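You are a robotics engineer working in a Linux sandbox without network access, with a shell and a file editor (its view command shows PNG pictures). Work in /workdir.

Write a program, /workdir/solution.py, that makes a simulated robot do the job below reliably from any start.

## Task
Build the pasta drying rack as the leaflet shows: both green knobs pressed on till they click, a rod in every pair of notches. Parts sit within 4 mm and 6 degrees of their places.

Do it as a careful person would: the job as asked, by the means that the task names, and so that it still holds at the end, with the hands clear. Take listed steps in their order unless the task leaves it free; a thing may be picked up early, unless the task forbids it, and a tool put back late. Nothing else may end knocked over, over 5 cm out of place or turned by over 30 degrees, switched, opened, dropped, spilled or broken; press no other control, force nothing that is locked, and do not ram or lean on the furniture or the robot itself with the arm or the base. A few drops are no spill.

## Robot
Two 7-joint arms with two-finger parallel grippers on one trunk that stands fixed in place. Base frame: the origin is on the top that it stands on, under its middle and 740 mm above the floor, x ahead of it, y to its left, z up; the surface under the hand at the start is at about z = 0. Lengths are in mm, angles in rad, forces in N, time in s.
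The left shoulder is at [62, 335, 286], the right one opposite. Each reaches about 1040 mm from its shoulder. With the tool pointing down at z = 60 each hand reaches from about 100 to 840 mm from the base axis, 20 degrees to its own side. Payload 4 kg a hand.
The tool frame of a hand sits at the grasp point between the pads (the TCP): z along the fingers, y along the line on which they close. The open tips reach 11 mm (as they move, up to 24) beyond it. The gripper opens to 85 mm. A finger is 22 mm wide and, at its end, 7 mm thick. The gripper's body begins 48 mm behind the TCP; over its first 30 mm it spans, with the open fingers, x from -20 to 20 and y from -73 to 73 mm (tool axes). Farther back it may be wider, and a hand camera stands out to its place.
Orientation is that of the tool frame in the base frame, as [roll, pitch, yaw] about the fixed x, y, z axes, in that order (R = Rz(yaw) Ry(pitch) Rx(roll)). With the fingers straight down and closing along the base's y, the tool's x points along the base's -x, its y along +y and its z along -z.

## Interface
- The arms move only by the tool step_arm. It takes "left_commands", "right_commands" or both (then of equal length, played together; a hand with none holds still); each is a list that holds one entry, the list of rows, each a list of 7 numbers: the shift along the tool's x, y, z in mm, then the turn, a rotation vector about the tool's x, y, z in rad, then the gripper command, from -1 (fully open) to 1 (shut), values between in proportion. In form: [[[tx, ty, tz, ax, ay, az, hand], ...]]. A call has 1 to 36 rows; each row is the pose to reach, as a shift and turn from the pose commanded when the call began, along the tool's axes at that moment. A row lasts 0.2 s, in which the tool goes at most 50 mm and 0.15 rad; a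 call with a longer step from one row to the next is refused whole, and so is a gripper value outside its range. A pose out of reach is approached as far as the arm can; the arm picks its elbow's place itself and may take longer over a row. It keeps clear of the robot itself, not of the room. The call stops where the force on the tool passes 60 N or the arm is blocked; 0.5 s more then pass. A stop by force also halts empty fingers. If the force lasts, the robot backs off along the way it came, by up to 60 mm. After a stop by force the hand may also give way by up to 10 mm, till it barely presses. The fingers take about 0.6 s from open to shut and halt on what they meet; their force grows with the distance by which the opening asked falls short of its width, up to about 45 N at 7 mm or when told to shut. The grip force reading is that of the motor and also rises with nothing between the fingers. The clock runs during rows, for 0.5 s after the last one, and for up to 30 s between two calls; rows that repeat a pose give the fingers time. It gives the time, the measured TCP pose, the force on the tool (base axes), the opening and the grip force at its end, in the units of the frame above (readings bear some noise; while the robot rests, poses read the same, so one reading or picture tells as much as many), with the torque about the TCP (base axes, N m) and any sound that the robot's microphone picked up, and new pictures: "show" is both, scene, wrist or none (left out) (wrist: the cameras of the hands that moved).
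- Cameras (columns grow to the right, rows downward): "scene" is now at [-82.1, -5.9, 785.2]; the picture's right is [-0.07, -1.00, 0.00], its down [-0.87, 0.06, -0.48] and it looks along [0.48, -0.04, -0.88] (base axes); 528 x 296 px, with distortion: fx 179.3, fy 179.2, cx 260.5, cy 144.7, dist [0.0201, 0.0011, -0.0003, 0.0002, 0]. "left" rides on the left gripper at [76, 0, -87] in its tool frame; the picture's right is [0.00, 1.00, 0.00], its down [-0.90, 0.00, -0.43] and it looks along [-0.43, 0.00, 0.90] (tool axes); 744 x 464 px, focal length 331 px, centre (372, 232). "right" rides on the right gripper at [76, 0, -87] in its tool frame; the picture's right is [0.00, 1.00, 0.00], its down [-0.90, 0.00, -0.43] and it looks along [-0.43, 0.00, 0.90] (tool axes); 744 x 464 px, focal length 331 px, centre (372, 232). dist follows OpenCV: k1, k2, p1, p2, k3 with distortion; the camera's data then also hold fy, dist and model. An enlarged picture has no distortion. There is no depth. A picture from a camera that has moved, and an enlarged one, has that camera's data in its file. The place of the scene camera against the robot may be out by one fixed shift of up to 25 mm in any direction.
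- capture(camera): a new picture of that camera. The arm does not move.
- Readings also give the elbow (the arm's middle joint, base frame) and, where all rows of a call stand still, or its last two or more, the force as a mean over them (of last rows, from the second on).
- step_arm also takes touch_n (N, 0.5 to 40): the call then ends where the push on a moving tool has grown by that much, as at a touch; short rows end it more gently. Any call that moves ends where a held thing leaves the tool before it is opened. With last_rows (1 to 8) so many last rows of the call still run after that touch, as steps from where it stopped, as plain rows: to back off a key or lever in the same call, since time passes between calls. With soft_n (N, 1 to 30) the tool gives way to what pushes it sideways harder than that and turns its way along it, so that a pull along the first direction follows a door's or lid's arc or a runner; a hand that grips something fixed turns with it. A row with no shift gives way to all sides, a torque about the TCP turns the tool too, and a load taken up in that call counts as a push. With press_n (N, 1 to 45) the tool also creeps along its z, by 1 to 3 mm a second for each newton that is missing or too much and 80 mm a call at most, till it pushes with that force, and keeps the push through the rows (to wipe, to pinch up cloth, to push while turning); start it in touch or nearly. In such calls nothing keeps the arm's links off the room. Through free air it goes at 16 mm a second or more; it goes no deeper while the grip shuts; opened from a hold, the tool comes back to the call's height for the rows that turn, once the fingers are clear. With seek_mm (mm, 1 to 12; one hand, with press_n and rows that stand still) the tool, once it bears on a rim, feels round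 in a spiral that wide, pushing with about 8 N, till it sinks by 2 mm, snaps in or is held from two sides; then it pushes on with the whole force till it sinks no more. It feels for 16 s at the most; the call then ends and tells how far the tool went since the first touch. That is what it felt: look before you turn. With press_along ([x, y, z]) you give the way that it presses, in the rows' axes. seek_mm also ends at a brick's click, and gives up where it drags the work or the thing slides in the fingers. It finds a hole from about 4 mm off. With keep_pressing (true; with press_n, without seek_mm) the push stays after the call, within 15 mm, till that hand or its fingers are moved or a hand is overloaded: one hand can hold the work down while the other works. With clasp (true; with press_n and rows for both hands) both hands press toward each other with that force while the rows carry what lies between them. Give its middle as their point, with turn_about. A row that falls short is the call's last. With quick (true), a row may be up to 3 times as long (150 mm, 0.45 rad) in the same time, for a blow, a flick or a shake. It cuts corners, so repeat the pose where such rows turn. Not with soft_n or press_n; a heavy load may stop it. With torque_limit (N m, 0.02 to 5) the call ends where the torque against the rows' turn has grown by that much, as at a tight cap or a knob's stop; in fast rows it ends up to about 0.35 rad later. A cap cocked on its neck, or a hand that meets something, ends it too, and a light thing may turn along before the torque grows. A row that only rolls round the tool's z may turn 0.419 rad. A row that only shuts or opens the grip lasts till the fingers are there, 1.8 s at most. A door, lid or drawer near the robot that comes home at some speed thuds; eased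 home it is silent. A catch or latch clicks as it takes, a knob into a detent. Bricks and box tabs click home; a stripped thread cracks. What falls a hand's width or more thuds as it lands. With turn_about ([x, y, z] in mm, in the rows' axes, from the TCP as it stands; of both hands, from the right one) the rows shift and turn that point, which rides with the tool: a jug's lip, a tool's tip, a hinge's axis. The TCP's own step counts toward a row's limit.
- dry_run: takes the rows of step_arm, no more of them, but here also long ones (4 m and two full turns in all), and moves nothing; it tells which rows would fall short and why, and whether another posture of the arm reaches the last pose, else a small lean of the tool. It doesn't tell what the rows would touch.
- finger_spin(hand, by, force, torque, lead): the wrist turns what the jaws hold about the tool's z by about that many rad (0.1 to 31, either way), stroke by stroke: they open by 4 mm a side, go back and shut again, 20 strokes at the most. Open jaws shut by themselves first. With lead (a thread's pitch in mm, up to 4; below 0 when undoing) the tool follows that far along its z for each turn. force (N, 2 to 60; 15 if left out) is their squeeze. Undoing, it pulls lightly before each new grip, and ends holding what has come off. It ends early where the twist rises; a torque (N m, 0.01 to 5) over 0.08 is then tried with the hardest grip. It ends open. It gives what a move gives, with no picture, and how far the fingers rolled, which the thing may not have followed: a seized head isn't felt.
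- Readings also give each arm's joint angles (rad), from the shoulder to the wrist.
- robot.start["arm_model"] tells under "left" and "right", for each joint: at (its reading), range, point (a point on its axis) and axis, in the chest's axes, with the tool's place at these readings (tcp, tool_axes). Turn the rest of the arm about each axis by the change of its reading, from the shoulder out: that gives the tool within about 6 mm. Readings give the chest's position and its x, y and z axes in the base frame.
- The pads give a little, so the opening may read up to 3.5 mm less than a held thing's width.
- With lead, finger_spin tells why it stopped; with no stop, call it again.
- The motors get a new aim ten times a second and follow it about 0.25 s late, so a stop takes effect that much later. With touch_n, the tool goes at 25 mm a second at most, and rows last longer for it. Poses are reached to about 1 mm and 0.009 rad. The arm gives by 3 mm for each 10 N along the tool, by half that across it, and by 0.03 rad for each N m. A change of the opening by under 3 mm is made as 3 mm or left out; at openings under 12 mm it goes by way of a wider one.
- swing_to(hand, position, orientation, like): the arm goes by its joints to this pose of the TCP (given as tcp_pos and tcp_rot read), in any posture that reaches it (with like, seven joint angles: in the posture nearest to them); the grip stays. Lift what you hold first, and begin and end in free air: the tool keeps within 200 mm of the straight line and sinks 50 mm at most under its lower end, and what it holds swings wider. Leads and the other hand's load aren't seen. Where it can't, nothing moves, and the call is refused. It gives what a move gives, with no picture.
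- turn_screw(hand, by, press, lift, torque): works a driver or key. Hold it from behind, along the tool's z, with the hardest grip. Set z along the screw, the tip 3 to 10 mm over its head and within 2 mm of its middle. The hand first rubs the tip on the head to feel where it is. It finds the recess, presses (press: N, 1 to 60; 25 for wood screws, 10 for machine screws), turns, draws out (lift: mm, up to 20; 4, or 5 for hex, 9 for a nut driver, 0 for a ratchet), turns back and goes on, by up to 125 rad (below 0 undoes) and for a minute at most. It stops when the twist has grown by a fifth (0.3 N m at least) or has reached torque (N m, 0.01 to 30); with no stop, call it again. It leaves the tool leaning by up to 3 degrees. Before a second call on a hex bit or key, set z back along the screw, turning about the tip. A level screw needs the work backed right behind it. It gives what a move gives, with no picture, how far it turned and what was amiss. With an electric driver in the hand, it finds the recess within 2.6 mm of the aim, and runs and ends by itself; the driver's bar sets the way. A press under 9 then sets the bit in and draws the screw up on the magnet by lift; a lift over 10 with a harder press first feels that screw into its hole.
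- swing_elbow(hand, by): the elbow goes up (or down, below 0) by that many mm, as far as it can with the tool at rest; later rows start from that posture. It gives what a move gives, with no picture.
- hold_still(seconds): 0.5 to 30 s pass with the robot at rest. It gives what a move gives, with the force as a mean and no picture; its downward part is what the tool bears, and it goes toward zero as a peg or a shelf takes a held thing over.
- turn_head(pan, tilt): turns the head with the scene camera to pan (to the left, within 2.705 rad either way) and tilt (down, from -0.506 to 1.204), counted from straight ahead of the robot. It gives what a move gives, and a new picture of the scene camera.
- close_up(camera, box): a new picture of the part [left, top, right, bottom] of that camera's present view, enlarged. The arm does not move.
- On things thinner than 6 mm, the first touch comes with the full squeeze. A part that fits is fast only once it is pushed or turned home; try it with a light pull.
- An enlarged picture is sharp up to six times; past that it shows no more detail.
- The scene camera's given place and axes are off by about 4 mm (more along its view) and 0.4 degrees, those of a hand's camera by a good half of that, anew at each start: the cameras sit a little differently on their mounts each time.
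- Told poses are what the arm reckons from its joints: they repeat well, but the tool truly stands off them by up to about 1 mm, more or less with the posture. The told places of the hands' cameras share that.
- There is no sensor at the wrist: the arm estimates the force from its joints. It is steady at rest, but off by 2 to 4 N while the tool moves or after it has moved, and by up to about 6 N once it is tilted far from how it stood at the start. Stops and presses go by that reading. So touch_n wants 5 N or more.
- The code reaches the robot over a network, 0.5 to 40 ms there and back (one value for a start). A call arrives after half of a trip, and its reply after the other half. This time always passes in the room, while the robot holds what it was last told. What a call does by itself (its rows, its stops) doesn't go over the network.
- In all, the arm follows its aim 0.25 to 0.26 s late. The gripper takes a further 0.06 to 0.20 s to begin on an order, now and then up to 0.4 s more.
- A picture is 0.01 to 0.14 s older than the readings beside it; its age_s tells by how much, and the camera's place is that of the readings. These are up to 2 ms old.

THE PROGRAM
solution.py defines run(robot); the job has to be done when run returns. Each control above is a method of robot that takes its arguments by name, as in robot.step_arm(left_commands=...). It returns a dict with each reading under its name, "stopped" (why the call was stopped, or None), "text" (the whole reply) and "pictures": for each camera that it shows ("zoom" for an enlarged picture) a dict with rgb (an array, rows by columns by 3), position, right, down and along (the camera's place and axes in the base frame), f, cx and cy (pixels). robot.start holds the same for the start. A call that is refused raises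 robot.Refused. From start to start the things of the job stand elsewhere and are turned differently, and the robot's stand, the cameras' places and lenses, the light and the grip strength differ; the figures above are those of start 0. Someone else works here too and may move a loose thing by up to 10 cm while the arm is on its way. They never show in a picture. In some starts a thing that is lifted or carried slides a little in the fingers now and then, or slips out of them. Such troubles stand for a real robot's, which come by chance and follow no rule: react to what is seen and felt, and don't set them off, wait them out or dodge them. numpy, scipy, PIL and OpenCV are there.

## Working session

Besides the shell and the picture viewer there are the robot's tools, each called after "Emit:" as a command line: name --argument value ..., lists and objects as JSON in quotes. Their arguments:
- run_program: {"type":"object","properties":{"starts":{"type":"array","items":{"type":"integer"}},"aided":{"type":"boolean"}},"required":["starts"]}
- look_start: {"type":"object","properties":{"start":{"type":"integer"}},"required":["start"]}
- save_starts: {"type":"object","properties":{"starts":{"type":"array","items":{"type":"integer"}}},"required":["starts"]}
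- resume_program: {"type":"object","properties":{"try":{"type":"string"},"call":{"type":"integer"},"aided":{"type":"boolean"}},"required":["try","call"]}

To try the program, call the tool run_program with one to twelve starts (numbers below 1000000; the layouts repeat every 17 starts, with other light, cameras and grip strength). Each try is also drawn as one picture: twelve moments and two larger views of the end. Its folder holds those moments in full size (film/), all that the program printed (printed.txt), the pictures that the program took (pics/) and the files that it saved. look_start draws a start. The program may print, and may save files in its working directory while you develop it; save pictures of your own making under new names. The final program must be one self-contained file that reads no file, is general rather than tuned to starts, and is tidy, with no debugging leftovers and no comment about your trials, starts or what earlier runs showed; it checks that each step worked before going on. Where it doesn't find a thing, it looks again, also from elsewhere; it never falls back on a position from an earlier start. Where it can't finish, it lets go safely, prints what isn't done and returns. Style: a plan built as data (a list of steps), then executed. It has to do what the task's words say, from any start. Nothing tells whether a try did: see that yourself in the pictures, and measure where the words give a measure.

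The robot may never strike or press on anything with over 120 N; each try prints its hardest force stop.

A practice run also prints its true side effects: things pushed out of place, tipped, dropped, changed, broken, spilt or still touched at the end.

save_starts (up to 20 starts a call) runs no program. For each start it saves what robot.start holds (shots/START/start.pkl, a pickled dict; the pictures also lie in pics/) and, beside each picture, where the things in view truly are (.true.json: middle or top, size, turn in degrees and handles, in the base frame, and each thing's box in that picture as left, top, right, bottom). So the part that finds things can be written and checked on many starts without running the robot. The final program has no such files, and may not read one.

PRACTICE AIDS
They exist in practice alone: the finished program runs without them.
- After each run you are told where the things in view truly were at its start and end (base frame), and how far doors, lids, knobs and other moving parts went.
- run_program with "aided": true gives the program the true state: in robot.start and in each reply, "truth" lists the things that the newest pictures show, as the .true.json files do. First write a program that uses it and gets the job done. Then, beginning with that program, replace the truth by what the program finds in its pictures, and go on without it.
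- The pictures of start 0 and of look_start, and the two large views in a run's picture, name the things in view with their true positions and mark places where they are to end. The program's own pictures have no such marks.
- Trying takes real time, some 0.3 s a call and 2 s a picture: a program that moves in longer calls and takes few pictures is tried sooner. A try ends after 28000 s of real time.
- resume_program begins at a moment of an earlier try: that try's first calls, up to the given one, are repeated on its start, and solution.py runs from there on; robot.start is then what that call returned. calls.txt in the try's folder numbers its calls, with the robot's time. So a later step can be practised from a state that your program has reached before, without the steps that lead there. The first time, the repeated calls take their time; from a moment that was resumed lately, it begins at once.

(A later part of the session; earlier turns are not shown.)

Emit:
run_program --starts '[1,2,4,5,6,7,8,9,11,12,13,14]'

```text
start 1: the program ran to its end; ended at 54 s after 33 calls; force stops 0; side effects: none; picture: runs/016_start1/film.png
truly, at the start (base frame, mm): marble rack base middle [345.0, -185.0, 26.0], turned -141.0 degrees; rack post middle [467.0, 224.0, 133.0], turned -89.0 degrees; notched arm middle [248.0, 127.0, 21.0], turned 1.0 degrees; rack post middle [468.0, 149.0, 133.0], turned -89.0 degrees; notched arm middle [313.0, 128.0, 21.0], turned 1.0 degrees; tie bar middle [370.0, 129.0, 14.0], turned -89.0 degrees; drying rod middle [183.0, -491.0, 26.0], turned 163.0 degrees; drying rod middle [221.0, -503.0, 26.0], turned 163.0 degrees; drying rod middle [259.0, -515.0, 26.0], turned 163.0 degrees; drying rod middle [298.0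, -526.0, 26.0], turned 163.0 degrees; drying rod middle [336.0, -538.0, 26.0], turned 163.0 degrees; drying rod middle [374.0, -550.0, 26.0], turned 163.0 degrees; green knob middle [122.0, 36.0, 13.0], turned 58.0 degrees; green knob middle [410.0, 13.0, 21.0], turned 5.0 degrees; rod board middle [301.0, -528.0, 13.0], turned -107.0 degrees; fresh pasta sheet middle [605.0, -540.0, 28.0], its own corners [[539.0, -445.0, 26.0], [539.0, -635.0, 27.0], [669.0, -632.0, 27.0], [669.0, -448.0, 27.0]], 100% lying open
truly, at the end (base frame, mm): marble rack base middle [345.0, -185.0, 26.0], turned -141.0 degrees; rack post middle [467.0, 224.0, 133.0], turned -89.0 degrees; notched arm middle [248.0, 127.0, 21.0], turned 1.0 degrees; rack post middle [468.0, 149.0, 133.0], turned -89.0 degrees; notched arm middle [313.0, 128.0, 21.0], turned 1.0 degrees; tie bar middle [370.0, 129.0, 14.0], turned -89.0 degrees; drying rod middle [183.0, -491.0, 26.0], turned 163.0 degrees; drying rod middle [221.0, -503.0, 26.0], turned 163.0 degrees; drying rod middle [259.0, -515.0, 26.0], turned 163.0 degrees; drying rod middle [298.0, -526.0, 26.0], turned 163.0 degrees; drying rod middle [336.0, -538.0, 26.0], turned 163.0 degrees; drying rod middle [374.0, -550.0, 26.0], turned 163.0 degrees; green knob middle [122.0, 36.0, 13.0], turned 58.0 degrees; green knob middle [410.0, 13.0, 21.0], turned 5.0 degrees; post board middle [363.0, 129.0, 13.0], turned -89.0 degrees; rod board middle [301.0, -528.0, 13.0], turned -107.0 degrees
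  left t=8.7 to [300. 560. 380.] stop=None gap=[0.787 0.002] dq=[ 1.1  -0.01  1.16  0.03 -0.03 -0.    0.06]
  right t=17.4 to [400. -90. 370.] stop=None gap=[0.728 0.004] dq=[-0.51  0.08 -0.74 -0.02  0.22  0.02 -0.21]
  right t=23.4 to [ 250. -130.  380.] stop=None gap=[0.361 0.003] dq=[-0.54  0.   -0.47 -0.01 -0.04  0.    0.07]
  right t=26.9 to [ 400. -330.  380.] stop=None gap=[0.831 0.006] dq=[-0.06  0.   -0.06  0.    0.   -0.    0.  ]
  right t=31.1 to [ 410. -350.  370.] stop=None gap=[0.361 0.007] dq=[ 0.04  0.    0.04 -0.   -0.    0.   -0.  ]
  right t=34.3 to [ 300. -560.  380.] stop=None gap=[0.539 0.004] dq=[ 0.34 -0.01  0.36  0.01 -0.01 -0.    0.01]
  left t=36.1 to [300. 560. 380.] stop=None gap=[0.574 0.002] dq=[ 1.1  -0.01  1.16  0.03 -0.03 -0.    0.06]
  left t=39.1 to [410. 350. 370.] stop=None gap=[0.539 0.007] dq=[ 0.84  0.01  0.94  0.03 -0.07  0.    0.1 ]
  left t=43.3 to [400. 330. 380.] stop=None gap=[0.458 0.002] dq=[ 0.68 -0.    0.73  0.02 -0.04  0.    0.06]
  left t=46.9 to [250. 130. 380.] stop=None gap=[0.548 0.004] dq=[-0.06  0.   -0.05 -0.   -0.   -0.    0.  ]
  left t=52.7 to [400.  90. 370.] stop=None gap=[0.648 0.004] dq=[-0.09  0.01 -0.12 -0.01  0.03  0.01 -0.03]
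cpu 0.42043074999999996 time 53.7

start 2: the program ran to its end; ended at 49 s after 32 calls; force stops 0; side effects: none; picture: runs/016_start2/film.png
truly, at the start (base frame, mm): marble rack base middle [323.0, 21.0, 26.0], turned -83.0 degrees; rack post middle [448.0, 432.0, 133.0], turned -90.0 degrees; notched arm middle [228.0, 338.0, 21.0], turned 0.0 degrees; rack post middle [448.0, 357.0, 133.0], turned -90.0 degrees; notched arm middle [293.0, 338.0, 21.0], turned 0.0 degrees; tie bar middle [389.0, 373.0, 14.0], turned -98.0 degrees; drying rod middle [169.0, -297.0, 26.0], turned 175.0 degrees; drying rod middle [208.0, -301.0, 26.0], turned 175.0 degrees; drying rod middle [248.0, -305.0, 26.0], turned 175.0 degrees; drying rod middle [288.0, -308.0, 26.0], turned 175.0 degrees; drying rod middle [328.0, -312.0, 26.0], turned 175.0 degrees; drying rod middle [368.0, -315.0, 26.0], turned 175.0 degrees; green knob middle [442.0, -87.0, 13.0], turned -157.0 degrees; green knob middle [489.0, 284.0, 21.0], turned 164.0 degrees; drying rack leaflet middle [630.0, 20.0, 133.0], turned -90.0 degrees; rod board middle [292.0, -309.0, 13.0], turned -95.0 degrees
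truly, at the end (base frame, mm): marble rack base middle [323.0, 21.0, 26.0], turned -83.0 degrees; rack post middle [448.0, 432.0, 133.0], turned -90.0 degrees; notched arm middle [228.0, 338.0, 21.0], turned 0.0 degrees; rack post middle [448.0, 357.0, 133.0], turned -90.0 degrees; notched arm middle [293.0, 338.0, 21.0], turned 0.0 degrees; tie bar middle [389.0, 373.0, 14.0], turned -98.0 degrees; drying rod middle [169.0, -297.0, 26.0], turned 175.0 degrees; drying rod middle [208.0, -301.0, 26.0], turned 175.0 degrees; drying rod middle [248.0, -305.0, 26.0], turned 175.0 degrees; drying rod middle [288.0, -308.0, 26.0], turned 175.0 degrees; drying rod middle [328.0, -312.0, 26.0], turned 175.0 degrees; drying rod middle [368.0, -315.0, 26.0], turned 175.0 degrees; green knob middle [442.0, -87.0, 13.0], turned -157.0 degrees; green knob middle [489.0, 284.0, 21.0], turned 164.0 degrees; drying rack leaflet middle [630.0, 20.0, 133.0], turned -90.0 degrees; post board middle [343.0, 338.0, 13.0], turned -90.0 degrees
  left t=8.7 to [300. 560. 380.] stop=None gap=[0.539 0.005] dq=[ 0.45 -0.01  0.47  0.01 -0.02  0.    0.03]
  right t=12.1 to [400. -90. 370.] stop=None gap=[0.141 0.005] dq=[-0.61  0.12 -0.91 -0.02  0.28  0.04 -0.27]
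  right t=18.0 to [ 250. -130.  380.] stop=None gap=[0.469 0.007] dq=[-0.63 -0.   -0.55 -0.01 -0.05 -0.    0.08]
  right t=21.6 to [ 400. -330.  380.] stop=None gap=[1.025 0.006] dq=[-0.13  0.01 -0.14 -0.    0.01  0.   -0.01]
  right t=25.7 to [ 410. -350.  370.] stop=None gap=[0.224 0.004] dq=[-0.02  0.   -0.02  0.   -0.   -0.    0.  ]
  right t=29.4 to [ 300. -560.  380.] stop=None gap=[0.927 0.004] dq=[ 0.28 -0.    0.3   0.01 -0.02  0.    0.02]
  left t=31.2 to [300. 560. 380.] stop=None gap=[0.656 0.007] dq=[ 0.45 -0.01  0.47  0.01 -0.02  0.    0.03]
  left t=34.2 to [410. 350. 370.] stop=None gap=[0.714 0.005] dq=[ 0.14 -0.01  0.16  0.01 -0.01 -0.    0.01]
  left t=38.4 to [400. 330. 380.] stop=None gap=[0.332 0.004] dq=[ 0.05 -0.    0.05  0.    0.   -0.    0.  ]
  left t=41.7 to [250. 130. 380.] stop=None gap=[0.854 0.003] dq=[-0.55  0.   -0.49 -0.01 -0.04  0.    0.06]
  left t=47.5 to [400.  90. 370.] stop=None gap=[0.51  0.007] dq=[-0.42  0.05 -0.59 -0.02  0.16  0.01 -0.15]
cpu 0.3714606100000001 time 48.5

start 4: the program ran to its end; ended at 55 s after 34 calls; force stops 0; side effects: none; picture: runs/016_start4/film.png
truly, at the start (base frame, mm): marble rack base middle [345.0, -35.0, 26.0], turned -101.0 degrees; rack post middle [465.0, 369.0, 133.0], turned -94.0 degrees; notched arm middle [199.0, 294.0, 20.0], turned 149.0 degrees; rack post middle [460.0, 294.0, 133.0], turned -94.0 degrees; notched arm middle [304.0, 284.0, 21.0], turned -4.0 degrees; tie bar middle [380.0, 326.0, 14.0], turned 77.0 degrees; drying rod middle [195.0, -342.0, 26.0], turned 167.0 degrees; drying rod middle [234.0, -351.0, 26.0], turned 167.0 degrees; drying rod middle [273.0, -361.0, 26.0], turned 167.0 degrees; drying rod middle [312.0, -370.0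, 26.0], turned 167.0 degrees; drying rod middle [351.0, -379.0, 26.0], turned 167.0 degrees; drying rod middle [390.0, -388.0, 26.0], turned 167.0 degrees; green knob middle [384.0, 152.0, 21.0], turned 63.0 degrees; green knob middle [485.0, -141.0, 13.0], turned 0.0 degrees; drying rack leaflet middle [626.0, -25.0, 133.0], turned -90.0 degrees; fresh pasta sheet middle [605.0, -390.0, 28.0], its own corners [[539.0, -294.0, 26.0], [539.0, -485.0, 27.0], [669.0, -481.0, 27.0], [669.0, -297.0, 27.0]], 100% lying open
truly, at the end (base frame, mm): marble rack base middle [345.0, -35.0, 26.0], turned -101.0 degrees; rack post middle [465.0, 369.0, 133.0], turned -94.0 degrees; notched arm middle [199.0, 294.0, 20.0], turned 149.0 degrees; rack post middle [460.0, 294.0, 133.0], turned -94.0 degrees; notched arm middle [304.0, 284.0, 21.0], turned -4.0 degrees; tie bar middle [380.0, 326.0, 14.0], turned 77.0 degrees; drying rod middle [195.0, -342.0, 26.0], turned 167.0 degrees; drying rod middle [234.0, -351.0, 26.0], turned 167.0 degrees; drying rod middle [273.0, -361.0, 26.0], turned 167.0 degrees; drying rod middle [312.0, -370.0, 26.0], turned 167.0 degrees; drying rod middle [351.0, -379.0, 26.0], turned 167.0 degrees; drying rod middle [390.0, -388.0, 26.0], turned 167.0 degrees; green knob middle [384.0, 152.0, 21.0], turned 63.0 degrees; green knob middle [485.0, -141.0, 13.0], turned 0.0 degrees; drying rack leaflet middle [626.0, -25.0, 133.0], turned -90.0 degrees; post board middle [354.0, 281.0, 13.0], turned -94.0 degrees
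  left t=8.9 to [300. 560. 380.] stop=None gap=[0.412 0.001] dq=[ 0.5  -0.01  0.53  0.01 -0.02  0.    0.03]
  right t=11.3 to [ 487. -380.  344.] stop=None gap=[0.66  0.008] dq=[-0.03 -0.01 -0.05 -0.    0.02 -0.01 -0.01]
  right t=18.1 to [400. -90. 370.] stop=None gap=[1.086 0.005] dq=[ 0. -0. -0.  0.  0.  0.  0.]
  right t=23.8 to [ 250. -130.  380.] stop=None gap=[0.707 0.003] dq=[-0.03 -0.   -0.03  0.   -0.   -0.    0.  ]
  right t=27.4 to [ 400. -330.  380.] stop=None gap=[0.6   0.004] dq=[ 0.49 -0.    0.53  0.01 -0.03  0.    0.04]
  right t=31.6 to [ 410. -350.  370.] stop=None gap=[0.346 0.005] dq=[ 0.54  0.    0.61  0.02 -0.05  0.    0.06]
  right t=34.5 to [ 300. -560.  380.] stop=None gap=[0.927 0.006] dq=[ 0.82 -0.01  0.87  0.02 -0.03  0.    0.05]
  left t=36.2 to [300. 560. 380.] stop=None gap=[0.831 0.003] dq=[ 0.5  -0.01  0.53  0.01 -0.02 -0.    0.03]
  left t=39.9 to [410. 350. 370.] stop=None gap=[0.831 0.004] dq=[ 0.19 -0.    0.21  0.01 -0.02  0.    0.02]
  left t=44.8 to [400. 330. 380.] stop=None gap=[0.548 0.003] dq=[ 0.09 -0.    0.1   0.   -0.    0.    0.  ]
  left t=48.1 to [250. 130. 380.] stop=None gap=[0.3   0.008] dq=[-0.54 -0.   -0.49 -0.01 -0.04 -0.    0.06]
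  left t=53.8 to [400.  90. 370.] stop=None gap=[0.374 0.002] dq=[-0.41  0.05 -0.57 -0.02  0.16  0.01 -0.15]
cpu 0.48924888499999997 time 54.8

start 5: the program ran to its end; ended at 49 s after 32 calls; force stops 0; side effects: none; picture: runs/016_start5/film.png
truly, at the start (base frame, mm): marble rack base middle [313.0, 39.0, 26.0], turned -146.0 degrees; rack post middle [463.0, 423.0, 133.0], turned -92.0 degrees; notched arm middle [240.0, 333.0, 21.0], turned -2.0 degrees; rack post middle [461.0, 348.0, 133.0], turned -92.0 degrees; notched arm middle [305.0, 332.0, 21.0], turned -2.0 degrees; tie bar middle [400.0, 348.0, 14.0], turned 98.0 degrees; drying rod middle [184.0, -343.0, 26.0], turned -163.0 degrees; drying rod middle [223.0, -331.0, 26.0], turned -163.0 degrees; drying rod middle [261.0, -319.0, 26.0], turned -163.0 degrees; drying rod middle [299.0, -308.0, 26.0], turned -163.0 degrees; drying rod middle [337.0, -296.0, 26.0], turned -163.0 degrees; drying rod middle [376.0, -284.0, 26.0], turned -163.0 degrees; green knob middle [485.0, 223.0, 21.0], turned 39.0 degrees; green knob middle [492.0, 114.0, 13.0], turned 168.0 degrees; fresh pasta sheet middle [605.0, -340.0, 28.0], its own corners [[539.0, -244.0, 26.0], [539.0, -435.0, 27.0], [669.0, -431.0, 27.0], [669.0, -247.0, 27.0]], 100% lying open; pasta board middle [605.0, -340.0, 14.0], turned -90.0 degrees
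truly, at the end (base frame, mm): marble rack base middle [313.0, 39.0, 26.0], turned -146.0 degrees; rack post middle [463.0, 423.0, 133.0], turned -92.0 degrees; notched arm middle [240.0, 333.0, 21.0], turned -2.0 degrees; rack post middle [461.0, 348.0, 133.0], turned -92.0 degrees; notched arm middle [305.0, 332.0, 21.0], turned -2.0 degrees; tie bar middle [400.0, 348.0, 14.0], turned 98.0 degrees; drying rod middle [184.0, -343.0, 26.0], turned -163.0 degrees; drying rod middle [223.0, -331.0, 26.0], turned -163.0 degrees; drying rod middle [261.0, -319.0, 26.0], turned -163.0 degrees; drying rod middle [299.0, -308.0, 26.0], turned -163.0 degrees; drying rod middle [337.0, -296.0, 26.0], turned -163.0 degrees; drying rod middle [376.0, -284.0, 26.0], turned -163.0 degrees; green knob middle [485.0, 223.0, 21.0], turned 39.0 degrees; green knob middle [492.0, 114.0, 13.0], turned 168.0 degrees; drying rack leaflet middle [630.0, 20.0, 133.0], turned -90.0 degrees; post board middle [355.0, 330.0, 13.0], turned -92.0 degrees
  left t=8.7 to [300. 560. 380.] stop=None gap=[0.825 0.004] dq=[ 0.26 -0.01  0.27  0.01 -0.01 -0.    0.01]
  right t=11.8 to [400. -90. 370.] stop=None gap=[0.316 0.005] dq=[-0.42  0.05 -0.59 -0.01  0.16  0.01 -0.16]
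  right t=17.6 to [ 250. -130.  380.] stop=None gap=[0.7   0.003] dq=[-0.46  0.   -0.4  -0.01 -0.04  0.    0.06]
  right t=20.9 to [ 400. -330.  380.] stop=None gap=[1.068 0.005] dq=[ 0.01 -0.    0.01  0.   -0.   -0.    0.01]
  right t=25.1 to [ 410. -350.  370.] stop=None gap=[0.927 0.003] dq=[ 0.1  -0.    0.11  0.01 -0.01 -0.    0.01]
  right t=28.8 to [ 300. -560.  380.] stop=None gap=[0.245 0.003] dq=[ 0.4  -0.01  0.42  0.01 -0.01 -0.    0.02]
  left t=30.6 to [300. 560. 380.] stop=None gap=[0.819 0.002] dq=[ 0.26 -0.    0.27  0.01 -0.01 -0.    0.01]
  left t=34.3 to [410. 350. 370.] stop=None gap=[1.463 0.003] dq=[-0.04  0.   -0.04 -0.    0.    0.   -0.  ]
  left t=39.2 to [400. 330. 380.] stop=None gap=[0.3   0.004] dq=[-0.13  0.   -0.14 -0.    0.01 -0.   -0.02]
  left t=42.6 to [250. 130. 380.] stop=None gap=[0.806 0.003] dq=[-0.67 -0.   -0.59 -0.01 -0.05  0.    0.08]
  left t=48.4 to [400.  90. 370.] stop=None gap=[0.    0.005] dq=[-0.49  0.07 -0.7  -0.02  0.2   0.02 -0.19]
cpu 0.34703430899999993 time 49.4

start 6: the program ran to its end; ended at 49 s after 33 calls; force stops 0; side effects: none; picture: runs/016_start6/film.png
truly, at the start (base frame, mm): marble rack base middle [326.0, 45.0, 26.0], turned 171.0 degrees; rack post middle [466.0, 445.0, 133.0], turned -88.0 degrees; notched arm middle [249.0, 343.0, 21.0], turned 2.0 degrees; rack post middle [468.0, 370.0, 133.0], turned -88.0 degrees; notched arm middle [314.0, 345.0, 21.0], turned 2.0 degrees; tie bar middle [371.0, 347.0, 14.0], turned -88.0 degrees; drying rod middle [210.0, -283.0, 26.0], turned 172.0 degrees; drying rod middle [250.0, -289.0, 26.0], turned 172.0 degrees; drying rod middle [289.0, -294.0, 26.0], turned 172.0 degrees; drying rod middle [329.0, -300.0,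 26.0], turned 172.0 degrees; drying rod middle [369.0, -305.0, 26.0], turned 172.0 degrees; drying rod middle [408.0, -311.0, 26.0], turned 172.0 degrees; green knob middle [56.0, 87.0, 13.0], turned -38.0 degrees; green knob middle [409.0, 487.0, 21.0], turned 111.0 degrees; fresh pasta sheet middle [605.0, -340.0, 28.0], its own corners [[539.0, -244.0, 26.0], [539.0, -435.0, 27.0], [669.0, -431.0, 27.0], [669.0, -247.0, 27.0]], 100% lying open; pasta board middle [605.0, -340.0, 14.0], turned -90.0 degrees
truly, at the end (base frame, mm): marble rack base middle [326.0, 45.0, 26.0], turned 171.0 degrees; rack post middle [466.0, 445.0, 133.0], turned -88.0 degrees; notched arm middle [249.0, 343.0, 21.0], turned 2.0 degrees; rack post middle [468.0, 370.0, 133.0], turned -88.0 degrees; notched arm middle [314.0, 345.0, 21.0], turned 2.0 degrees; tie bar middle [371.0, 347.0, 14.0], turned -88.0 degrees; drying rod middle [210.0, -283.0, 26.0], turned 172.0 degrees; drying rod middle [250.0, -289.0, 26.0], turned 172.0 degrees; drying rod middle [289.0, -294.0, 26.0], turned 172.0 degrees; drying rod middle [329.0, -300.0, 26.0], turned 172.0 degrees; drying rod middle [369.0, -305.0, 26.0], turned 172.0 degrees; drying rod middle [408.0, -311.0, 26.0], turned 172.0 degrees; green knob middle [56.0, 87.0, 13.0], turned -38.0 degrees; green knob middle [409.0, 487.0, 21.0], turned 111.0 degrees; drying rack leaflet middle [630.0, 20.0, 133.0], turned -90.0 degrees; post board middle [364.0, 347.0, 13.0], turned -88.0 degrees
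  left t=8.9 to [300. 560. 380.] stop=None gap=[0.86  0.002] dq=[-0.19  0.01 -0.2  -0.01  0.01  0.   -0.01]
  right t=11.0 to [ 440. -165.  396.] stop=None gap=[0.601 0.004] dq=[-0.19  0.07 -0.35 -0.01  0.13  0.04 -0.12]
  right t=12.9 to [400. -90. 370.] stop=None gap=[0.548 0.005] dq=[-0.5   0.07 -0.72 -0.02  0.21  0.02 -0.2 ]
  right t=18.7 to [ 250. -130.  380.] stop=None gap=[0.632 0.005] dq=[-0.52 -0.   -0.46 -0.01 -0.04 -0.    0.07]
  right t=22.2 to [ 400. -330.  380.] stop=None gap=[0.412 0.005] dq=[-0.05  0.   -0.05 -0.    0.    0.01 -0.01]
  right t=26.4 to [ 410. -350.  370.] stop=None gap=[0.632 0.004] dq=[ 0.05 -0.    0.06  0.   -0.01 -0.    0.01]
  right t=30.1 to [ 300. -560.  380.] stop=None gap=[0.9   0.005] dq=[ 0.35 -0.01  0.37  0.01 -0.02  0.    0.02]
  left t=31.8 to [300. 560. 380.] stop=None gap=[0.787 0.002] dq=[-0.19  0.01 -0.2  -0.01  0.01  0.   -0.01]
  left t=34.7 to [410. 350. 370.] stop=None gap=[1.03  0.004] dq=[-0.49  0.03 -0.56 -0.02  0.07  0.   -0.08]
  left t=38.9 to [400. 330. 380.] stop=None gap=[0.539 0.006] dq=[-0.6   0.04 -0.68 -0.02  0.07  0.   -0.07]
  left t=42.3 to [250. 130. 380.] stop=None gap=[1.049 0.002] dq=[-1.06 -0.04 -0.9  -0.02 -0.1   0.01  0.16]
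  left t=48.1 to [400.  90. 370.] stop=None gap=[0.332 0.004] dq=[-0.65  0.14 -0.98 -0.02  0.32  0.04 -0.3 ]
cpu 0.5058795189999999 time 49.1

start 7: the program ran to its end; ended at 49 s after 32 calls; force stops 0; side effects: none; picture: runs/016_start7/film.png
truly, at the start (base frame, mm): marble rack base middle [306.0, 28.0, 26.0], turned 178.0 degrees; rack post middle [425.0, 441.0, 133.0], turned -88.0 degrees; notched arm middle [208.0, 340.0, 21.0], turned 2.0 degrees; rack post middle [428.0, 366.0, 133.0], turned -88.0 degrees; notched arm middle [310.0, 377.0, 21.0], turned 1.0 degrees; tie bar middle [367.0, 339.0, 14.0], turned 95.0 degrees; drying rod middle [197.0, -292.0, 26.0], turned 161.0 degrees; drying rod middle [235.0, -305.0, 26.0], turned 161.0 degrees; drying rod middle [272.0, -318.0, 26.0], turned 161.0 degrees; drying rod middle [310.0, -331.0, 26.0], turned 161.0 degrees; drying rod middle [348.0, -344.0, 26.0], turned 161.0 degrees; drying rod middle [386.0, -357.0, 26.0], turned 161.0 degrees; green knob middle [425.0, 156.0, 13.0], turned 136.0 degrees; green knob middle [525.0, 294.0, 13.0], turned 41.0 degrees; fresh pasta sheet middle [605.0, -340.0, 28.0], its own corners [[539.0, -245.0, 26.0], [539.0, -435.0, 27.0], [669.0, -432.0, 27.0], [669.0, -248.0, 27.0]], 100% lying open; pasta board middle [605.0, -340.0, 14.0], turned -90.0 degrees
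truly, at the end (base frame, mm): marble rack base middle [306.0, 28.0, 26.0], turned 178.0 degrees; rack post middle [425.0, 441.0, 133.0], turned -88.0 degrees; notched arm middle [208.0, 340.0, 21.0], turned 2.0 degrees; rack post middle [428.0, 366.0, 133.0], turned -88.0 degrees; notched arm middle [310.0, 377.0, 21.0], turned 1.0 degrees; tie bar middle [367.0, 339.0, 14.0], turned 95.0 degrees; drying rod middle [197.0, -292.0, 26.0], turned 161.0 degrees; drying rod middle [235.0, -305.0, 26.0], turned 161.0 degrees; drying rod middle [272.0, -318.0, 26.0], turned 161.0 degrees; drying rod middle [310.0, -331.0, 26.0], turned 161.0 degrees; drying rod middle [348.0, -344.0, 26.0], turned 161.0 degrees; drying rod middle [386.0, -357.0, 26.0], turned 161.0 degrees; green knob middle [425.0, 156.0, 13.0], turned 136.0 degrees; green knob middle [525.0, 294.0, 13.0], turned 41.0 degrees; drying rack leaflet middle [630.0, 20.0, 133.0], turned -90.0 degrees; rod board middle [314.0, -333.0, 13.0], turned -109.0 degrees
  left t=8.7 to [300. 560. 380.] stop=None gap=[0.616 0.003] dq=[ 0.34 -0.01  0.35  0.01 -0.01 -0.    0.02]
  right t=11.8 to [400. -90. 370.] stop=None gap=[0.539 0.005] dq=[-0.45  0.06 -0.65 -0.02  0.19  0.02 -0.18]
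  right t=17.6 to [ 250. -130.  380.] stop=None gap=[0.224 0.006] dq=[-0.48  0.   -0.42 -0.01 -0.04  0.    0.05]
  right t=21.0 to [ 400. -330.  380.] stop=None gap=[0.721 0.006] dq=[-0.02  0.   -0.01 -0.   -0.    0.    0.01]
  right t=25.2 to [ 410. -350.  370.] stop=None gap=[0.374 0.005] dq=[ 0.08 -0.    0.09  0.   -0.01  0.    0.01]
  right t=28.8 to [ 300. -560.  380.] stop=None gap=[1.565 0.004] dq=[ 0.38 -0.01  0.4   0.01 -0.02  0.    0.02]
  left t=30.6 to [300. 560. 380.] stop=None gap=[0.7   0.002] dq=[ 0.34 -0.01  0.36  0.01 -0.01 -0.    0.02]
  left t=34.2 to [410. 350. 370.] stop=None gap=[0.5   0.005] dq=[ 0.04 -0.    0.04  0.    0.    0.   -0.  ]
  left t=38.4 to [400. 330. 380.] stop=None gap=[0.954 0.003] dq=[-0.06  0.   -0.06 -0.    0.   -0.   -0.  ]
  left t=42.5 to [250. 130. 380.] stop=None gap=[1.253 0.003] dq=[-0.67  0.   -0.59 -0.02 -0.05  0.    0.09]
  left t=48.4 to [400.  90. 370.] stop=None gap=[0.97  0.003] dq=[-0.49  0.07 -0.7  -0.02  0.2   0.01 -0.2 ]
cpu 0.36375477100000003 time 49.4

start 8: the program ran to its end; ended at 51 s after 33 calls; force stops 0; side effects: none; picture: runs/016_start8/film.png
truly, at the start (base frame, mm): marble rack base middle [351.0, -9.0, 26.0], turned 12.0 degrees; rack post middle [444.0, 459.0, 133.0], turned -85.0 degrees; notched arm middle [405.0, 483.0, 21.0], turned 0.0 degrees; rack post middle [450.0, 384.0, 133.0], turned -85.0 degrees; notched arm middle [297.0, 352.0, 21.0], turned 5.0 degrees; tie bar middle [354.0, 357.0, 14.0], turned -85.0 degrees; drying rod middle [180.0, -286.0, 26.0], turned -176.0 degrees; drying rod middle [219.0, -283.0, 26.0], turned -176.0 degrees; drying rod middle [259.0, -280.0, 26.0], turned -176.0 degrees; drying rod middle [299.0, -278.0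, 26.0], turned -176.0 degrees; drying rod middle [339.0, -275.0, 26.0], turned -176.0 degrees; drying rod middle [379.0, -272.0, 26.0], turned -176.0 degrees; green knob middle [297.0, 141.0, 13.0], turned 90.0 degrees; green knob middle [349.0, 149.0, 13.0], turned 68.0 degrees; fresh pasta sheet middle [605.0, -340.0, 28.0], its own corners [[539.0, -244.0, 26.0], [539.0, -435.0, 27.0], [669.0, -431.0, 27.0], [669.0, -247.0, 27.0]], 100% lying open; pasta board middle [605.0, -340.0, 14.0], turned -90.0 degrees
truly, at the end (base frame, mm): marble rack base middle [351.0, -9.0, 26.0], turned 12.0 degrees; rack post middle [444.0, 459.0, 133.0], turned -85.0 degrees; notched arm middle [405.0, 483.0, 21.0], turned 0.0 degrees; rack post middle [450.0, 384.0, 133.0], turned -85.0 degrees; notched arm middle [297.0, 352.0, 21.0], turned 5.0 degrees; tie bar middle [354.0, 357.0, 14.0], turned -85.0 degrees; drying rod middle [180.0, -286.0, 26.0], turned -176.0 degrees; drying rod middle [219.0, -283.0, 26.0], turned -176.0 degrees; drying rod middle [259.0, -280.0, 26.0], turned -176.0 degrees; drying rod middle [299.0, -278.0, 26.0], turned -176.0 degrees; drying rod middle [339.0, -275.0, 26.0], turned -176.0 degrees; drying rod middle [379.0, -272.0, 26.0], turned -176.0 degrees; green knob middle [297.0, 141.0, 13.0], turned 90.0 degrees; green knob middle [349.0, 149.0, 13.0], turned 68.0 degrees; drying rack leaflet middle [630.0, 20.0, 133.0], turned -90.0 degrees
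  left t=8.7 to [300. 560. 380.] stop=None gap=[0.316 0.007] dq=[ 0.17 -0.01  0.18  0.01 -0.   -0.01  0.01]
  right t=10.0 to [ 400. -139.  351.] stop=None gap=[0.643 0.005] dq=[-0.    0.   -0.01  0.    0.    0.    0.  ]
  right t=13.1 to [400. -90. 370.] stop=None gap=[0.458 0.002] dq=[-0.46  0.06 -0.66 -0.02  0.19  0.01 -0.18]
  right t=18.9 to [ 250. -130.  380.] stop=None gap=[0.707 0.003] dq=[-0.5  -0.   -0.44 -0.01 -0.04  0.    0.06]
  right t=22.3 to [ 400. -330.  380.] stop=None gap=[0.671 0.004] dq=[-0.02  0.   -0.02 -0.   -0.   -0.    0.  ]
  right t=26.5 to [ 410. -350.  370.] stop=None gap=[0.648 0.006] dq=[ 0.07 -0.01  0.08  0.01 -0.01 -0.    0.01]
  right t=30.1 to [ 300. -560.  380.] stop=None gap=[0.616 0.007] dq=[ 0.38 -0.01  0.4   0.01 -0.02 -0.    0.03]
  left t=31.9 to [300. 560. 380.] stop=None gap=[0.141 0.005] dq=[ 0.17 -0.01  0.18  0.01 -0.   -0.01  0.01]
  left t=35.6 to [410. 350. 370.] stop=None gap=[1.049 0.002] dq=[-0.11  0.   -0.12 -0.    0.01 -0.   -0.01]
  left t=40.5 to [400. 330. 380.] stop=None gap=[0.51  0.005] dq=[-0.2   0.01 -0.22 -0.01  0.02  0.   -0.03]
  left t=43.8 to [250. 130. 380.] stop=None gap=[0.819 0.003] dq=[-0.75 -0.   -0.66 -0.02 -0.06  0.    0.09]
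  left t=49.6 to [400.  90. 370.] stop=None gap=[0.51  0.005] dq=[-0.56  0.1  -0.82 -0.02  0.25  0.03 -0.24]
cpu 0.374013938 time 50.6

start 9: the program ran to its end; ended at 50 s after 32 calls; force stops 0; side effects: none; picture: runs/016_start9/film.png
truly, at the start (base frame, mm): marble rack base middle [290.0, 1.0, 26.0], turned -175.0 degrees; rack post middle [455.0, 425.0, 133.0], turned -90.0 degrees; notched arm middle [193.0, 216.0, 20.0], turned 22.0 degrees; rack post middle [455.0, 350.0, 133.0], turned -90.0 degrees; notched arm middle [300.0, 330.0, 21.0], turned 0.0 degrees; tie bar middle [367.0, 371.0, 14.0], turned -98.0 degrees; drying rod middle [177.0, -266.0, 26.0], turned -176.0 degrees; drying rod middle [217.0, -263.0, 26.0], turned -176.0 degrees; drying rod middle [257.0, -260.0, 26.0], turned -176.0 degrees; drying rod middle [297.0, -257.0, 26.0], turned -176.0 degrees; drying rod middle [337.0, -254.0, 26.0], turned -176.0 degrees; drying rod middle [377.0, -251.0, 26.0], turned -176.0 degrees; green knob middle [424.0, 232.0, 21.0], turned -174.0 degrees; green knob middle [530.0, 346.0, 13.0], turned -54.0 degrees; post board middle [350.0, 330.0, 13.0], turned -90.0 degrees; drying rack leaflet middle [622.0, 14.0, 133.0], turned -92.0 degrees
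truly, at the end (base frame, mm): marble rack base middle [290.0, 1.0, 26.0], turned -175.0 degrees; rack post middle [455.0, 425.0, 133.0], turned -90.0 degrees; notched arm middle [193.0, 216.0, 20.0], turned 22.0 degrees; rack post middle [455.0, 350.0, 133.0], turned -90.0 degrees; notched arm middle [300.0, 330.0, 21.0], turned 0.0 degrees; tie bar middle [367.0, 371.0, 14.0], turned -98.0 degrees; drying rod middle [177.0, -266.0, 26.0], turned -176.0 degrees; drying rod middle [217.0, -263.0, 26.0], turned -176.0 degrees; drying rod middle [257.0, -260.0, 26.0], turned -176.0 degrees; drying rod middle [297.0, -257.0, 26.0], turned -176.0 degrees; drying rod middle [337.0, -254.0, 26.0], turned -176.0 degrees; drying rod middle [377.0, -251.0, 26.0], turned -176.0 degrees; green knob middle [424.0, 232.0, 21.0], turned -174.0 degrees; green knob middle [530.0, 346.0, 13.0], turned -54.0 degrees; drying rack leaflet middle [622.0, 14.0, 133.0], turned -92.0 degrees; post board middle [350.0, 330.0, 13.0], turned -90.0 degrees
  left t=8.7 to [300. 560. 380.] stop=None gap=[0.787 0.004] dq=[ 0.17 -0.01  0.18  0.   -0.01  0.    0.01]
  right t=11.8 to [400. -90. 370.] stop=None gap=[0.1   0.002] dq=[-0.28  0.03 -0.39 -0.01  0.1   0.01 -0.1 ]
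  right t=17.6 to [ 250. -130.  380.] stop=None gap=[0.632 0.001] dq=[-0.31  0.   -0.27 -0.01 -0.02  0.    0.03]
  right t=21.1 to [ 400. -330.  380.] stop=None gap=[0.866 0.004] dq=[ 0.13 -0.    0.14  0.01 -0.   -0.    0.01]
  right t=25.2 to [ 410. -350.  370.] stop=None gap=[0.469 0.004] dq=[ 0.21 -0.    0.24  0.01 -0.02  0.    0.03]
  right t=28.9 to [ 300. -560.  380.] stop=None gap=[0.86  0.005] dq=[ 0.51 -0.01  0.54  0.02 -0.02 -0.    0.03]
  left t=30.7 to [300. 560. 380.] stop=None gap=[0.671 0.002] dq=[ 0.17 -0.01  0.18  0.01 -0.    0.    0.01]
  left t=34.4 to [410. 350. 370.] stop=None gap=[1.281 0.001] dq=[-0.11  0.   -0.13 -0.01  0.01  0.   -0.01]
  left t=39.2 to [400. 330. 380.] stop=None gap=[0.2   0.003] dq=[-0.2   0.01 -0.22 -0.01  0.01 -0.   -0.02]
  left t=42.7 to [250. 130. 380.] stop=None gap=[0.906 0.003] dq=[-0.79 -0.01 -0.69 -0.02 -0.06  0.    0.1 ]
  left t=48.6 to [400.  90. 370.] stop=None gap=[0.671 0.004] dq=[-0.57  0.11 -0.84 -0.02  0.26  0.03 -0.24]
cpu 0.347035874 time 49.6

start 11: the program ran to its end; ended at 57 s after 34 calls; force stops 0; side effects: none; picture: runs/016_start11/film.png
truly, at the start (base frame, mm): marble rack base middle [305.0, -83.0, 26.0], turned -79.0 degrees; rack post middle [451.0, 329.0, 133.0], turned -92.0 degrees; notched arm middle [180.0, 353.0, 13.0], turned -8.0 degrees; rack post middle [448.0, 254.0, 133.0], turned -92.0 degrees; notched arm middle [292.0, 239.0, 21.0], turned -2.0 degrees; tie bar middle [349.0, 237.0, 14.0], turned -92.0 degrees; drying rod middle [198.0, -405.0, 26.0], turned 180.0 degrees; drying rod middle [238.0, -405.0, 26.0], turned 180.0 degrees; drying rod middle [278.0, -405.0, 26.0], turned 180.0 degrees; drying rod middle [318.0, -405.0, 26.0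], turned 180.0 degrees; drying rod middle [358.0, -406.0, 26.0], turned 180.0 degrees; drying rod middle [398.0, -406.0, 26.0], turned 180.0 degrees; green knob middle [385.0, 134.0, 21.0], turned -81.0 degrees; green knob middle [474.0, -2.0, 13.0], turned -78.0 degrees; fresh pasta sheet middle [605.0, -440.0, 28.0], its own corners [[539.0, -344.0, 26.0], [540.0, -535.0, 27.0], [669.0, -531.0, 27.0], [669.0, -347.0, 27.0]], 100% lying open; rod board middle [322.0, -405.0, 13.0], turned -90.0 degrees
truly, at the end (base frame, mm): marble rack base middle [305.0, -83.0, 26.0], turned -79.0 degrees; rack post middle [451.0, 329.0, 133.0], turned -92.0 degrees; notched arm middle [180.0, 353.0, 13.0], turned -8.0 degrees; rack post middle [448.0, 254.0, 133.0], turned -92.0 degrees; notched arm middle [292.0, 239.0, 21.0], turned -2.0 degrees; tie bar middle [349.0, 237.0, 14.0], turned -92.0 degrees; drying rod middle [198.0, -405.0, 26.0], turned 180.0 degrees; drying rod middle [238.0, -405.0, 26.0], turned 180.0 degrees; drying rod middle [278.0, -405.0, 26.0], turned 180.0 degrees; drying rod middle [318.0, -405.0, 26.0], turned 180.0 degrees; drying rod middle [358.0, -406.0, 26.0], turned 180.0 degrees; drying rod middle [398.0, -406.0, 26.0], turned 180.0 degrees; green knob middle [385.0, 134.0, 21.0], turned -81.0 degrees; green knob middle [474.0, -2.0, 13.0], turned -78.0 degrees; drying rack leaflet middle [631.0, -69.0, 133.0], turned -90.0 degrees; post board middle [342.0, 237.0, 13.0], turned -92.0 degrees
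  left t=9.5 to [300. 560. 380.] stop=None gap=[1.661 0.006] dq=[ 0.55 -0.01  0.58  0.01 -0.02  0.    0.03]
  right t=12.1 to [ 450. -404.  343.] stop=None gap=[0.65  0.005] dq=[-0.03 -0.01 -0.05 -0.    0.02 -0.   -0.02]
  right t=18.9 to [400. -90. 370.] stop=None gap=[0.755 0.003] dq=[ 0.05 -0.    0.07  0.01 -0.02 -0.    0.02]
  right t=24.6 to [ 250. -130.  380.] stop=None gap=[0.787 0.004] dq=[ 0.14 -0.01  0.12  0.01  0.01 -0.   -0.02]
  right t=28.3 to [ 400. -330.  380.] stop=None gap=[0.64  0.005] dq=[ 0.52 -0.    0.56  0.01 -0.03  0.    0.04]
  right t=32.4 to [ 410. -350.  370.] stop=None gap=[0.436 0.006] dq=[ 0.58  0.    0.65  0.01 -0.06  0.01  0.08]
  right t=35.5 to [ 300. -560.  380.] stop=None gap=[0.707 0.004] dq=[ 0.85 -0.01  0.9   0.02 -0.03  0.01  0.05]
  left t=38.0 to [300. 560. 380.] stop=None gap=[1.158 0.005] dq=[ 0.55 -0.01  0.58  0.02 -0.02 -0.    0.03]
  left t=41.7 to [410. 350. 370.] stop=None gap=[0.671 0.002] dq=[ 0.23 -0.    0.26  0.01 -0.02  0.    0.03]
  left t=46.6 to [400. 330. 380.] stop=None gap=[0.316 0.001] dq=[ 0.13 -0.    0.15  0.01 -0.01 -0.    0.01]
  left t=50.2 to [250. 130. 380.] stop=None gap=[0.806 0.006] dq=[-0.19  0.   -0.17 -0.   -0.01 -0.    0.02]
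  left t=56.0 to [400.  90. 370.] stop=None gap=[0.616 0.004] dq=[-0.18  0.01 -0.24 -0.01  0.06 -0.   -0.06]
cpu 0.455146103 time 57.0

start 12: the program ran to its end; ended at 49 s after 33 calls; force stops 0; side effects: none; picture: runs/016_start12/film.png
truly, at the start (base frame, mm): marble rack base middle [323.0, -30.0, 26.0], turned -168.0 degrees; rack post middle [456.0, 455.0, 133.0], turned -87.0 degrees; notched arm middle [222.0, 319.0, 21.0], turned -164.0 degrees; rack post middle [460.0, 380.0, 133.0], turned -87.0 degrees; notched arm middle [307.0, 351.0, 21.0], turned 3.0 degrees; tie bar middle [364.0, 354.0, 14.0], turned -87.0 degrees; drying rod middle [199.0, -338.0, 26.0], turned -170.0 degrees; drying rod middle [238.0, -331.0, 26.0], turned -170.0 degrees; drying rod middle [278.0, -324.0, 26.0], turned -170.0 degrees; drying rod middle [317.0, -317.0, 26.0], turned -170.0 degrees; drying rod middle [356.0, -310.0, 26.0], turned -170.0 degrees; drying rod middle [396.0, -302.0, 26.0], turned -170.0 degrees; green knob middle [362.0, 132.0, 13.0], turned 18.0 degrees; green knob middle [419.0, 357.0, 21.0], turned 169.0 degrees; fresh pasta sheet middle [605.0, -340.0, 28.0], its own corners [[539.0, -244.0, 26.0], [539.0, -435.0, 27.0], [669.0, -431.0, 27.0], [669.0, -247.0, 27.0]], 100% lying open; pasta board middle [605.0, -340.0, 14.0], turned -90.0 degrees
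truly, at the end (base frame, mm): marble rack base middle [323.0, -30.0, 26.0], turned -168.0 degrees; rack post middle [456.0, 455.0, 133.0], turned -87.0 degrees; notched arm middle [222.0, 319.0, 21.0], turned -164.0 degrees; rack post middle [460.0, 380.0, 133.0], turned -87.0 degrees; notched arm middle [307.0, 351.0, 21.0], turned 3.0 degrees; tie bar middle [364.0, 354.0, 14.0], turned -87.0 degrees; drying rod middle [199.0, -338.0, 26.0], turned -170.0 degrees; drying rod middle [238.0, -331.0, 26.0], turned -170.0 degrees; drying rod middle [278.0, -324.0, 26.0], turned -170.0 degrees; drying rod middle [317.0, -317.0, 26.0], turned -170.0 degrees; drying rod middle [356.0, -310.0, 26.0], turned -170.0 degrees; drying rod middle [396.0, -302.0, 26.0], turned -170.0 degrees; green knob middle [362.0, 132.0, 13.0], turned 18.0 degrees; green knob middle [419.0, 357.0, 21.0], turned 169.0 degrees; drying rack leaflet middle [630.0, 20.0, 133.0], turned -90.0 degrees; rod board middle [321.0, -316.0, 13.0], turned -80.0 degrees
  left t=8.7 to [300. 560. 380.] stop=None gap=[0.49  0.004] dq=[ 0.46 -0.01  0.48  0.01 -0.02  0.    0.03]
  right t=10.9 to [ 421. -193.  365.] stop=None gap=[0.756 0.006] dq=[-0.19  0.12 -0.42 -0.01  0.18  0.07 -0.19]
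  right t=12.9 to [400. -90. 370.] stop=None gap=[0.361 0.005] dq=[-0.64  0.14 -0.98 -0.03  0.31  0.05 -0.3 ]
  right t=18.8 to [ 250. -130.  380.] stop=None gap=[1.273 0.003] dq=[-0.65  0.   -0.57 -0.02 -0.05  0.01  0.08]
  right t=22.3 to [ 400. -330.  380.] stop=None gap=[0.539 0.005] dq=[-0.15  0.01 -0.16 -0.01  0.01  0.   -0.01]
  right t=26.4 to [ 410. -350.  370.] stop=None gap=[0.748 0.004] dq=[-0.04  0.   -0.05 -0.    0.    0.01 -0.01]
  right t=29.5 to [ 300. -560.  380.] stop=None gap=[1.    0.004] dq=[ 0.26 -0.01  0.28  0.01 -0.01  0.    0.02]
  left t=31.2 to [300. 560. 380.] stop=None gap=[0.539 0.004] dq=[ 0.46 -0.01  0.48  0.01 -0.02  0.    0.03]
  left t=34.3 to [410. 350. 370.] stop=None gap=[1.1   0.004] dq=[ 0.15 -0.    0.16  0.   -0.01  0.    0.01]
  left t=38.4 to [400. 330. 380.] stop=None gap=[1.192 0.002] dq=[ 0.05  0.    0.05 -0.   -0.    0.    0.  ]
  left t=41.9 to [250. 130. 380.] stop=None gap=[0.361 0.003] dq=[-0.54  0.   -0.48 -0.01 -0.04 -0.    0.06]
  left t=47.7 to [400.  90. 370.] stop=None gap=[0.768 0.006] dq=[-0.41  0.05 -0.58 -0.02  0.16  0.01 -0.15]
cpu 0.460496107 time 48.7

start 13: the program ran to its end; ended at 48 s after 32 calls; force stops 0; side effects: none; picture: runs/016_start13/film.png
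truly, at the start (base frame, mm): marble rack base middle [351.0, -40.0, 26.0], turned -90.0 degrees; rack post middle [455.0, 375.0, 133.0], turned -90.0 degrees; notched arm middle [120.0, 116.0, 13.0], turned 175.0 degrees; rack post middle [455.0, 300.0, 133.0], turned -90.0 degrees; notched arm middle [304.0, 249.0, 21.0], turned 178.0 degrees; tie bar middle [383.0, 277.0, 14.0], turned -78.0 degrees; drying rod middle [182.0, -379.0, 26.0], turned 177.0 degrees; drying rod middle [222.0, -382.0, 26.0], turned 177.0 degrees; drying rod middle [262.0, -384.0, 26.0], turned 177.0 degrees; drying rod middle [302.0, -386.0, 26.0], turned 177.0 degrees; drying rod middle [342.0, -388.0, 26.0], turned 177.0 degrees; drying rod middle [382.0, -390.0, 26.0], turned 177.0 degrees; green knob middle [515.0, 429.0, 13.0], turned 164.0 degrees; green knob middle [499.0, 362.0, 21.0], turned -117.0 degrees; drying rack leaflet middle [623.0, -5.0, 133.0], turned -92.0 degrees; post board middle [350.0, 280.0, 13.0], turned -90.0 degrees
truly, at the end (base frame, mm): marble rack base middle [351.0, -40.0, 26.0], turned -90.0 degrees; rack post middle [455.0, 375.0, 133.0], turned -90.0 degrees; notched arm middle [120.0, 116.0, 13.0], turned 175.0 degrees; rack post middle [455.0, 300.0, 133.0], turned -90.0 degrees; notched arm middle [304.0, 249.0, 21.0], turned 178.0 degrees; tie bar middle [383.0, 277.0, 14.0], turned -78.0 degrees; drying rod middle [182.0, -379.0, 26.0], turned 177.0 degrees; drying rod middle [222.0, -382.0, 26.0], turned 177.0 degrees; drying rod middle [262.0, -384.0, 26.0], turned 177.0 degrees; drying rod middle [302.0, -386.0, 26.0], turned 177.0 degrees; drying rod middle [342.0, -388.0, 26.0], turned 177.0 degrees; drying rod middle [382.0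, -390.0, 26.0], turned 177.0 degrees; green knob middle [499.0, 362.0, 21.0], turned -117.0 degrees; drying rack leaflet middle [623.0, -5.0, 133.0], turned -92.0 degrees; rod board middle [306.0, -386.0, 13.0], turned -93.0 degrees; post board middle [350.0, 280.0, 13.0], turned -90.0 degrees
  left t=8.7 to [300. 560. 380.] stop=None gap=[1.315 0.002] dq=[ 0.04 -0.    0.04 -0.   -0.    0.    0.  ]
  right t=11.8 to [400. -90. 370.] stop=None gap=[0.748 0.006] dq=[-0.39  0.04 -0.55 -0.01  0.15  0.01 -0.15]
  right t=17.6 to [ 250. -130.  380.] stop=None gap=[0.762 0.005] dq=[-0.43 -0.   -0.38 -0.01 -0.03 -0.    0.05]
  right t=21.0 to [ 400. -330.  380.] stop=None gap=[0.5   0.008] dq=[ 0.03 -0.    0.04  0.   -0.01  0.    0.01]
  right t=25.2 to [ 410. -350.  370.] stop=None gap=[0.781 0.004] dq=[ 0.12 -0.    0.13  0.01 -0.01  0.    0.01]
  right t=28.9 to [ 300. -560.  380.] stop=None gap=[0.283 0.002] dq=[ 0.42 -0.01  0.44  0.01 -0.01 -0.    0.02]
  left t=30.7 to [300. 560. 380.] stop=None gap=[0.49  0.001] dq=[ 0.04 -0.    0.04  0.   -0.    0.    0.  ]
  left t=33.8 to [410. 350. 370.] stop=None gap=[1.208 0.002] dq=[-0.22  0.01 -0.25 -0.01  0.03  0.   -0.03]
  left t=38.0 to [400. 330. 380.] stop=None gap=[0.539 0.004] dq=[-0.43  0.02 -0.47 -0.01  0.04 -0.   -0.05]
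  left t=41.5 to [250. 130. 380.] stop=None gap=[0.616 0.003] dq=[-0.66 -0.   -0.59 -0.02 -0.05  0.    0.08]
  left t=47.3 to [400.  90. 370.] stop=None gap=[0.735 0.004] dq=[-0.5   0.08 -0.73 -0.02  0.22  0.03 -0.21]
cpu 0.34790998700000003 time 48.3

start 14: the program ran to its end; ended at 54 s after 33 calls; force stops 0; side effects: none; picture: runs/016_start14/film.png
truly, at the start (base frame, mm): marble rack base middle [316.0, -139.0, 26.0], turned 4.0 degrees; rack post middle [468.0, 334.0, 133.0], turned -93.0 degrees; notched arm middle [152.0, 137.0, 13.0], turned 10.0 degrees; rack post middle [464.0, 260.0, 133.0], turned -93.0 degrees; notched arm middle [308.0, 247.0, 21.0], turned -3.0 degrees; tie bar middle [366.0, 244.0, 14.0], turned -93.0 degrees; drying rod middle [211.0, -370.0, 26.0], turned 178.0 degrees; drying rod middle [251.0, -371.0, 26.0], turned 178.0 degrees; drying rod middle [291.0, -372.0, 26.0], turned 178.0 degrees; drying rod middle [331.0, -374.0, 26.0], turned 178.0 degrees; drying rod middle [371.0, -375.0, 26.0], turned 178.0 degrees; drying rod middle [411.0, -376.0, 26.0], turned 178.0 degrees; green knob middle [500.0, 121.0, 21.0], turned 30.0 degrees; green knob middle [240.0, 302.0, 21.0], turned 76.0 degrees; fresh pasta sheet middle [605.0, -440.0, 28.0], its own corners [[539.0, -344.0, 26.0], [540.0, -535.0, 27.0], [669.0, -531.0, 27.0], [669.0, -347.0, 27.0]], 100% lying open; pasta board middle [605.0, -440.0, 14.0], turned -90.0 degrees
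truly, at the end (base frame, mm): marble rack base middle [316.0, -139.0, 26.0], turned 4.0 degrees; rack post middle [468.0, 334.0, 133.0], turned -93.0 degrees; notched arm middle [152.0, 137.0, 13.0], turned 10.0 degrees; rack post middle [464.0, 260.0, 133.0], turned -93.0 degrees; notched arm middle [308.0, 247.0, 21.0], turned -3.0 degrees; tie bar middle [366.0, 244.0, 14.0], turned -93.0 degrees; drying rod middle [211.0, -370.0, 26.0], turned 178.0 degrees; drying rod middle [251.0, -371.0, 26.0], turned 178.0 degrees; drying rod middle [291.0, -372.0, 26.0], turned 178.0 degrees; drying rod middle [331.0, -374.0, 26.0], turned 178.0 degrees; drying rod middle [371.0, -375.0, 26.0], turned 178.0 degrees; drying rod middle [411.0, -376.0, 26.0], turned 178.0 degrees; green knob middle [500.0, 121.0, 21.0], turned 30.0 degrees; green knob middle [240.0, 302.0, 21.0], turned 76.0 degrees; post board middle [358.0, 244.0, 13.0], turned -93.0 degrees; drying rack leaflet middle [630.0, -80.0, 133.0], turned -90.0 degrees
  left t=8.7 to [300. 560. 380.] stop=None gap=[0.316 0.003] dq=[ 0.76 -0.01  0.81  0.02 -0.02  0.    0.04]
  right t=13.5 to [ 474. -219.  395.] stop=None gap=[1.158 0.003] dq=[-0.06 -0.01 -0.09  0.    0.03 -0.01 -0.03]
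  right t=17.6 to [400. -90. 370.] stop=None gap=[0.7   0.004] dq=[-0.03 -0.   -0.04  0.    0.01 -0.   -0.01]
  right t=23.4 to [ 250. -130.  380.] stop=None gap=[0.412 0.005] dq=[-0.07  0.   -0.05 -0.   -0.01  0.    0.01]
  right t=27.0 to [ 400. -330.  380.] stop=None gap=[0.412 0.005] dq=[ 0.34 -0.01  0.37  0.01 -0.02 -0.    0.03]
  right t=31.1 to [ 410. -350.  370.] stop=None gap=[0.245 0.006] dq=[ 0.41 -0.01  0.45  0.02 -0.03 -0.    0.05]
  right t=34.8 to [ 300. -560.  380.] stop=None gap=[0.663 0.003] dq=[ 0.7  -0.01  0.74  0.02 -0.02  0.    0.04]
  left t=36.5 to [300. 560. 380.] stop=None gap=[0.51  0.002] dq=[ 0.76 -0.01  0.81  0.02 -0.02  0.    0.04]
  left t=39.6 to [410. 350. 370.] stop=None gap=[0.781 0.004] dq=[ 0.44 -0.    0.48  0.01 -0.04  0.    0.05]
  left t=43.8 to [400. 330. 380.] stop=None gap=[0.837 0.007] dq=[ 0.32 -0.01  0.35  0.01 -0.02 -0.    0.03]
  left t=47.2 to [250. 130. 380.] stop=None gap=[1.208 0.007] dq=[-0.13 -0.   -0.12  0.   -0.01 -0.    0.01]
  left t=52.9 to [400.  90. 370.] stop=None gap=[0.361 0.006] dq=[-0.14  0.01 -0.18 -0.01  0.04  0.01 -0.04]
cpu 0.487597903 time 53.9
```

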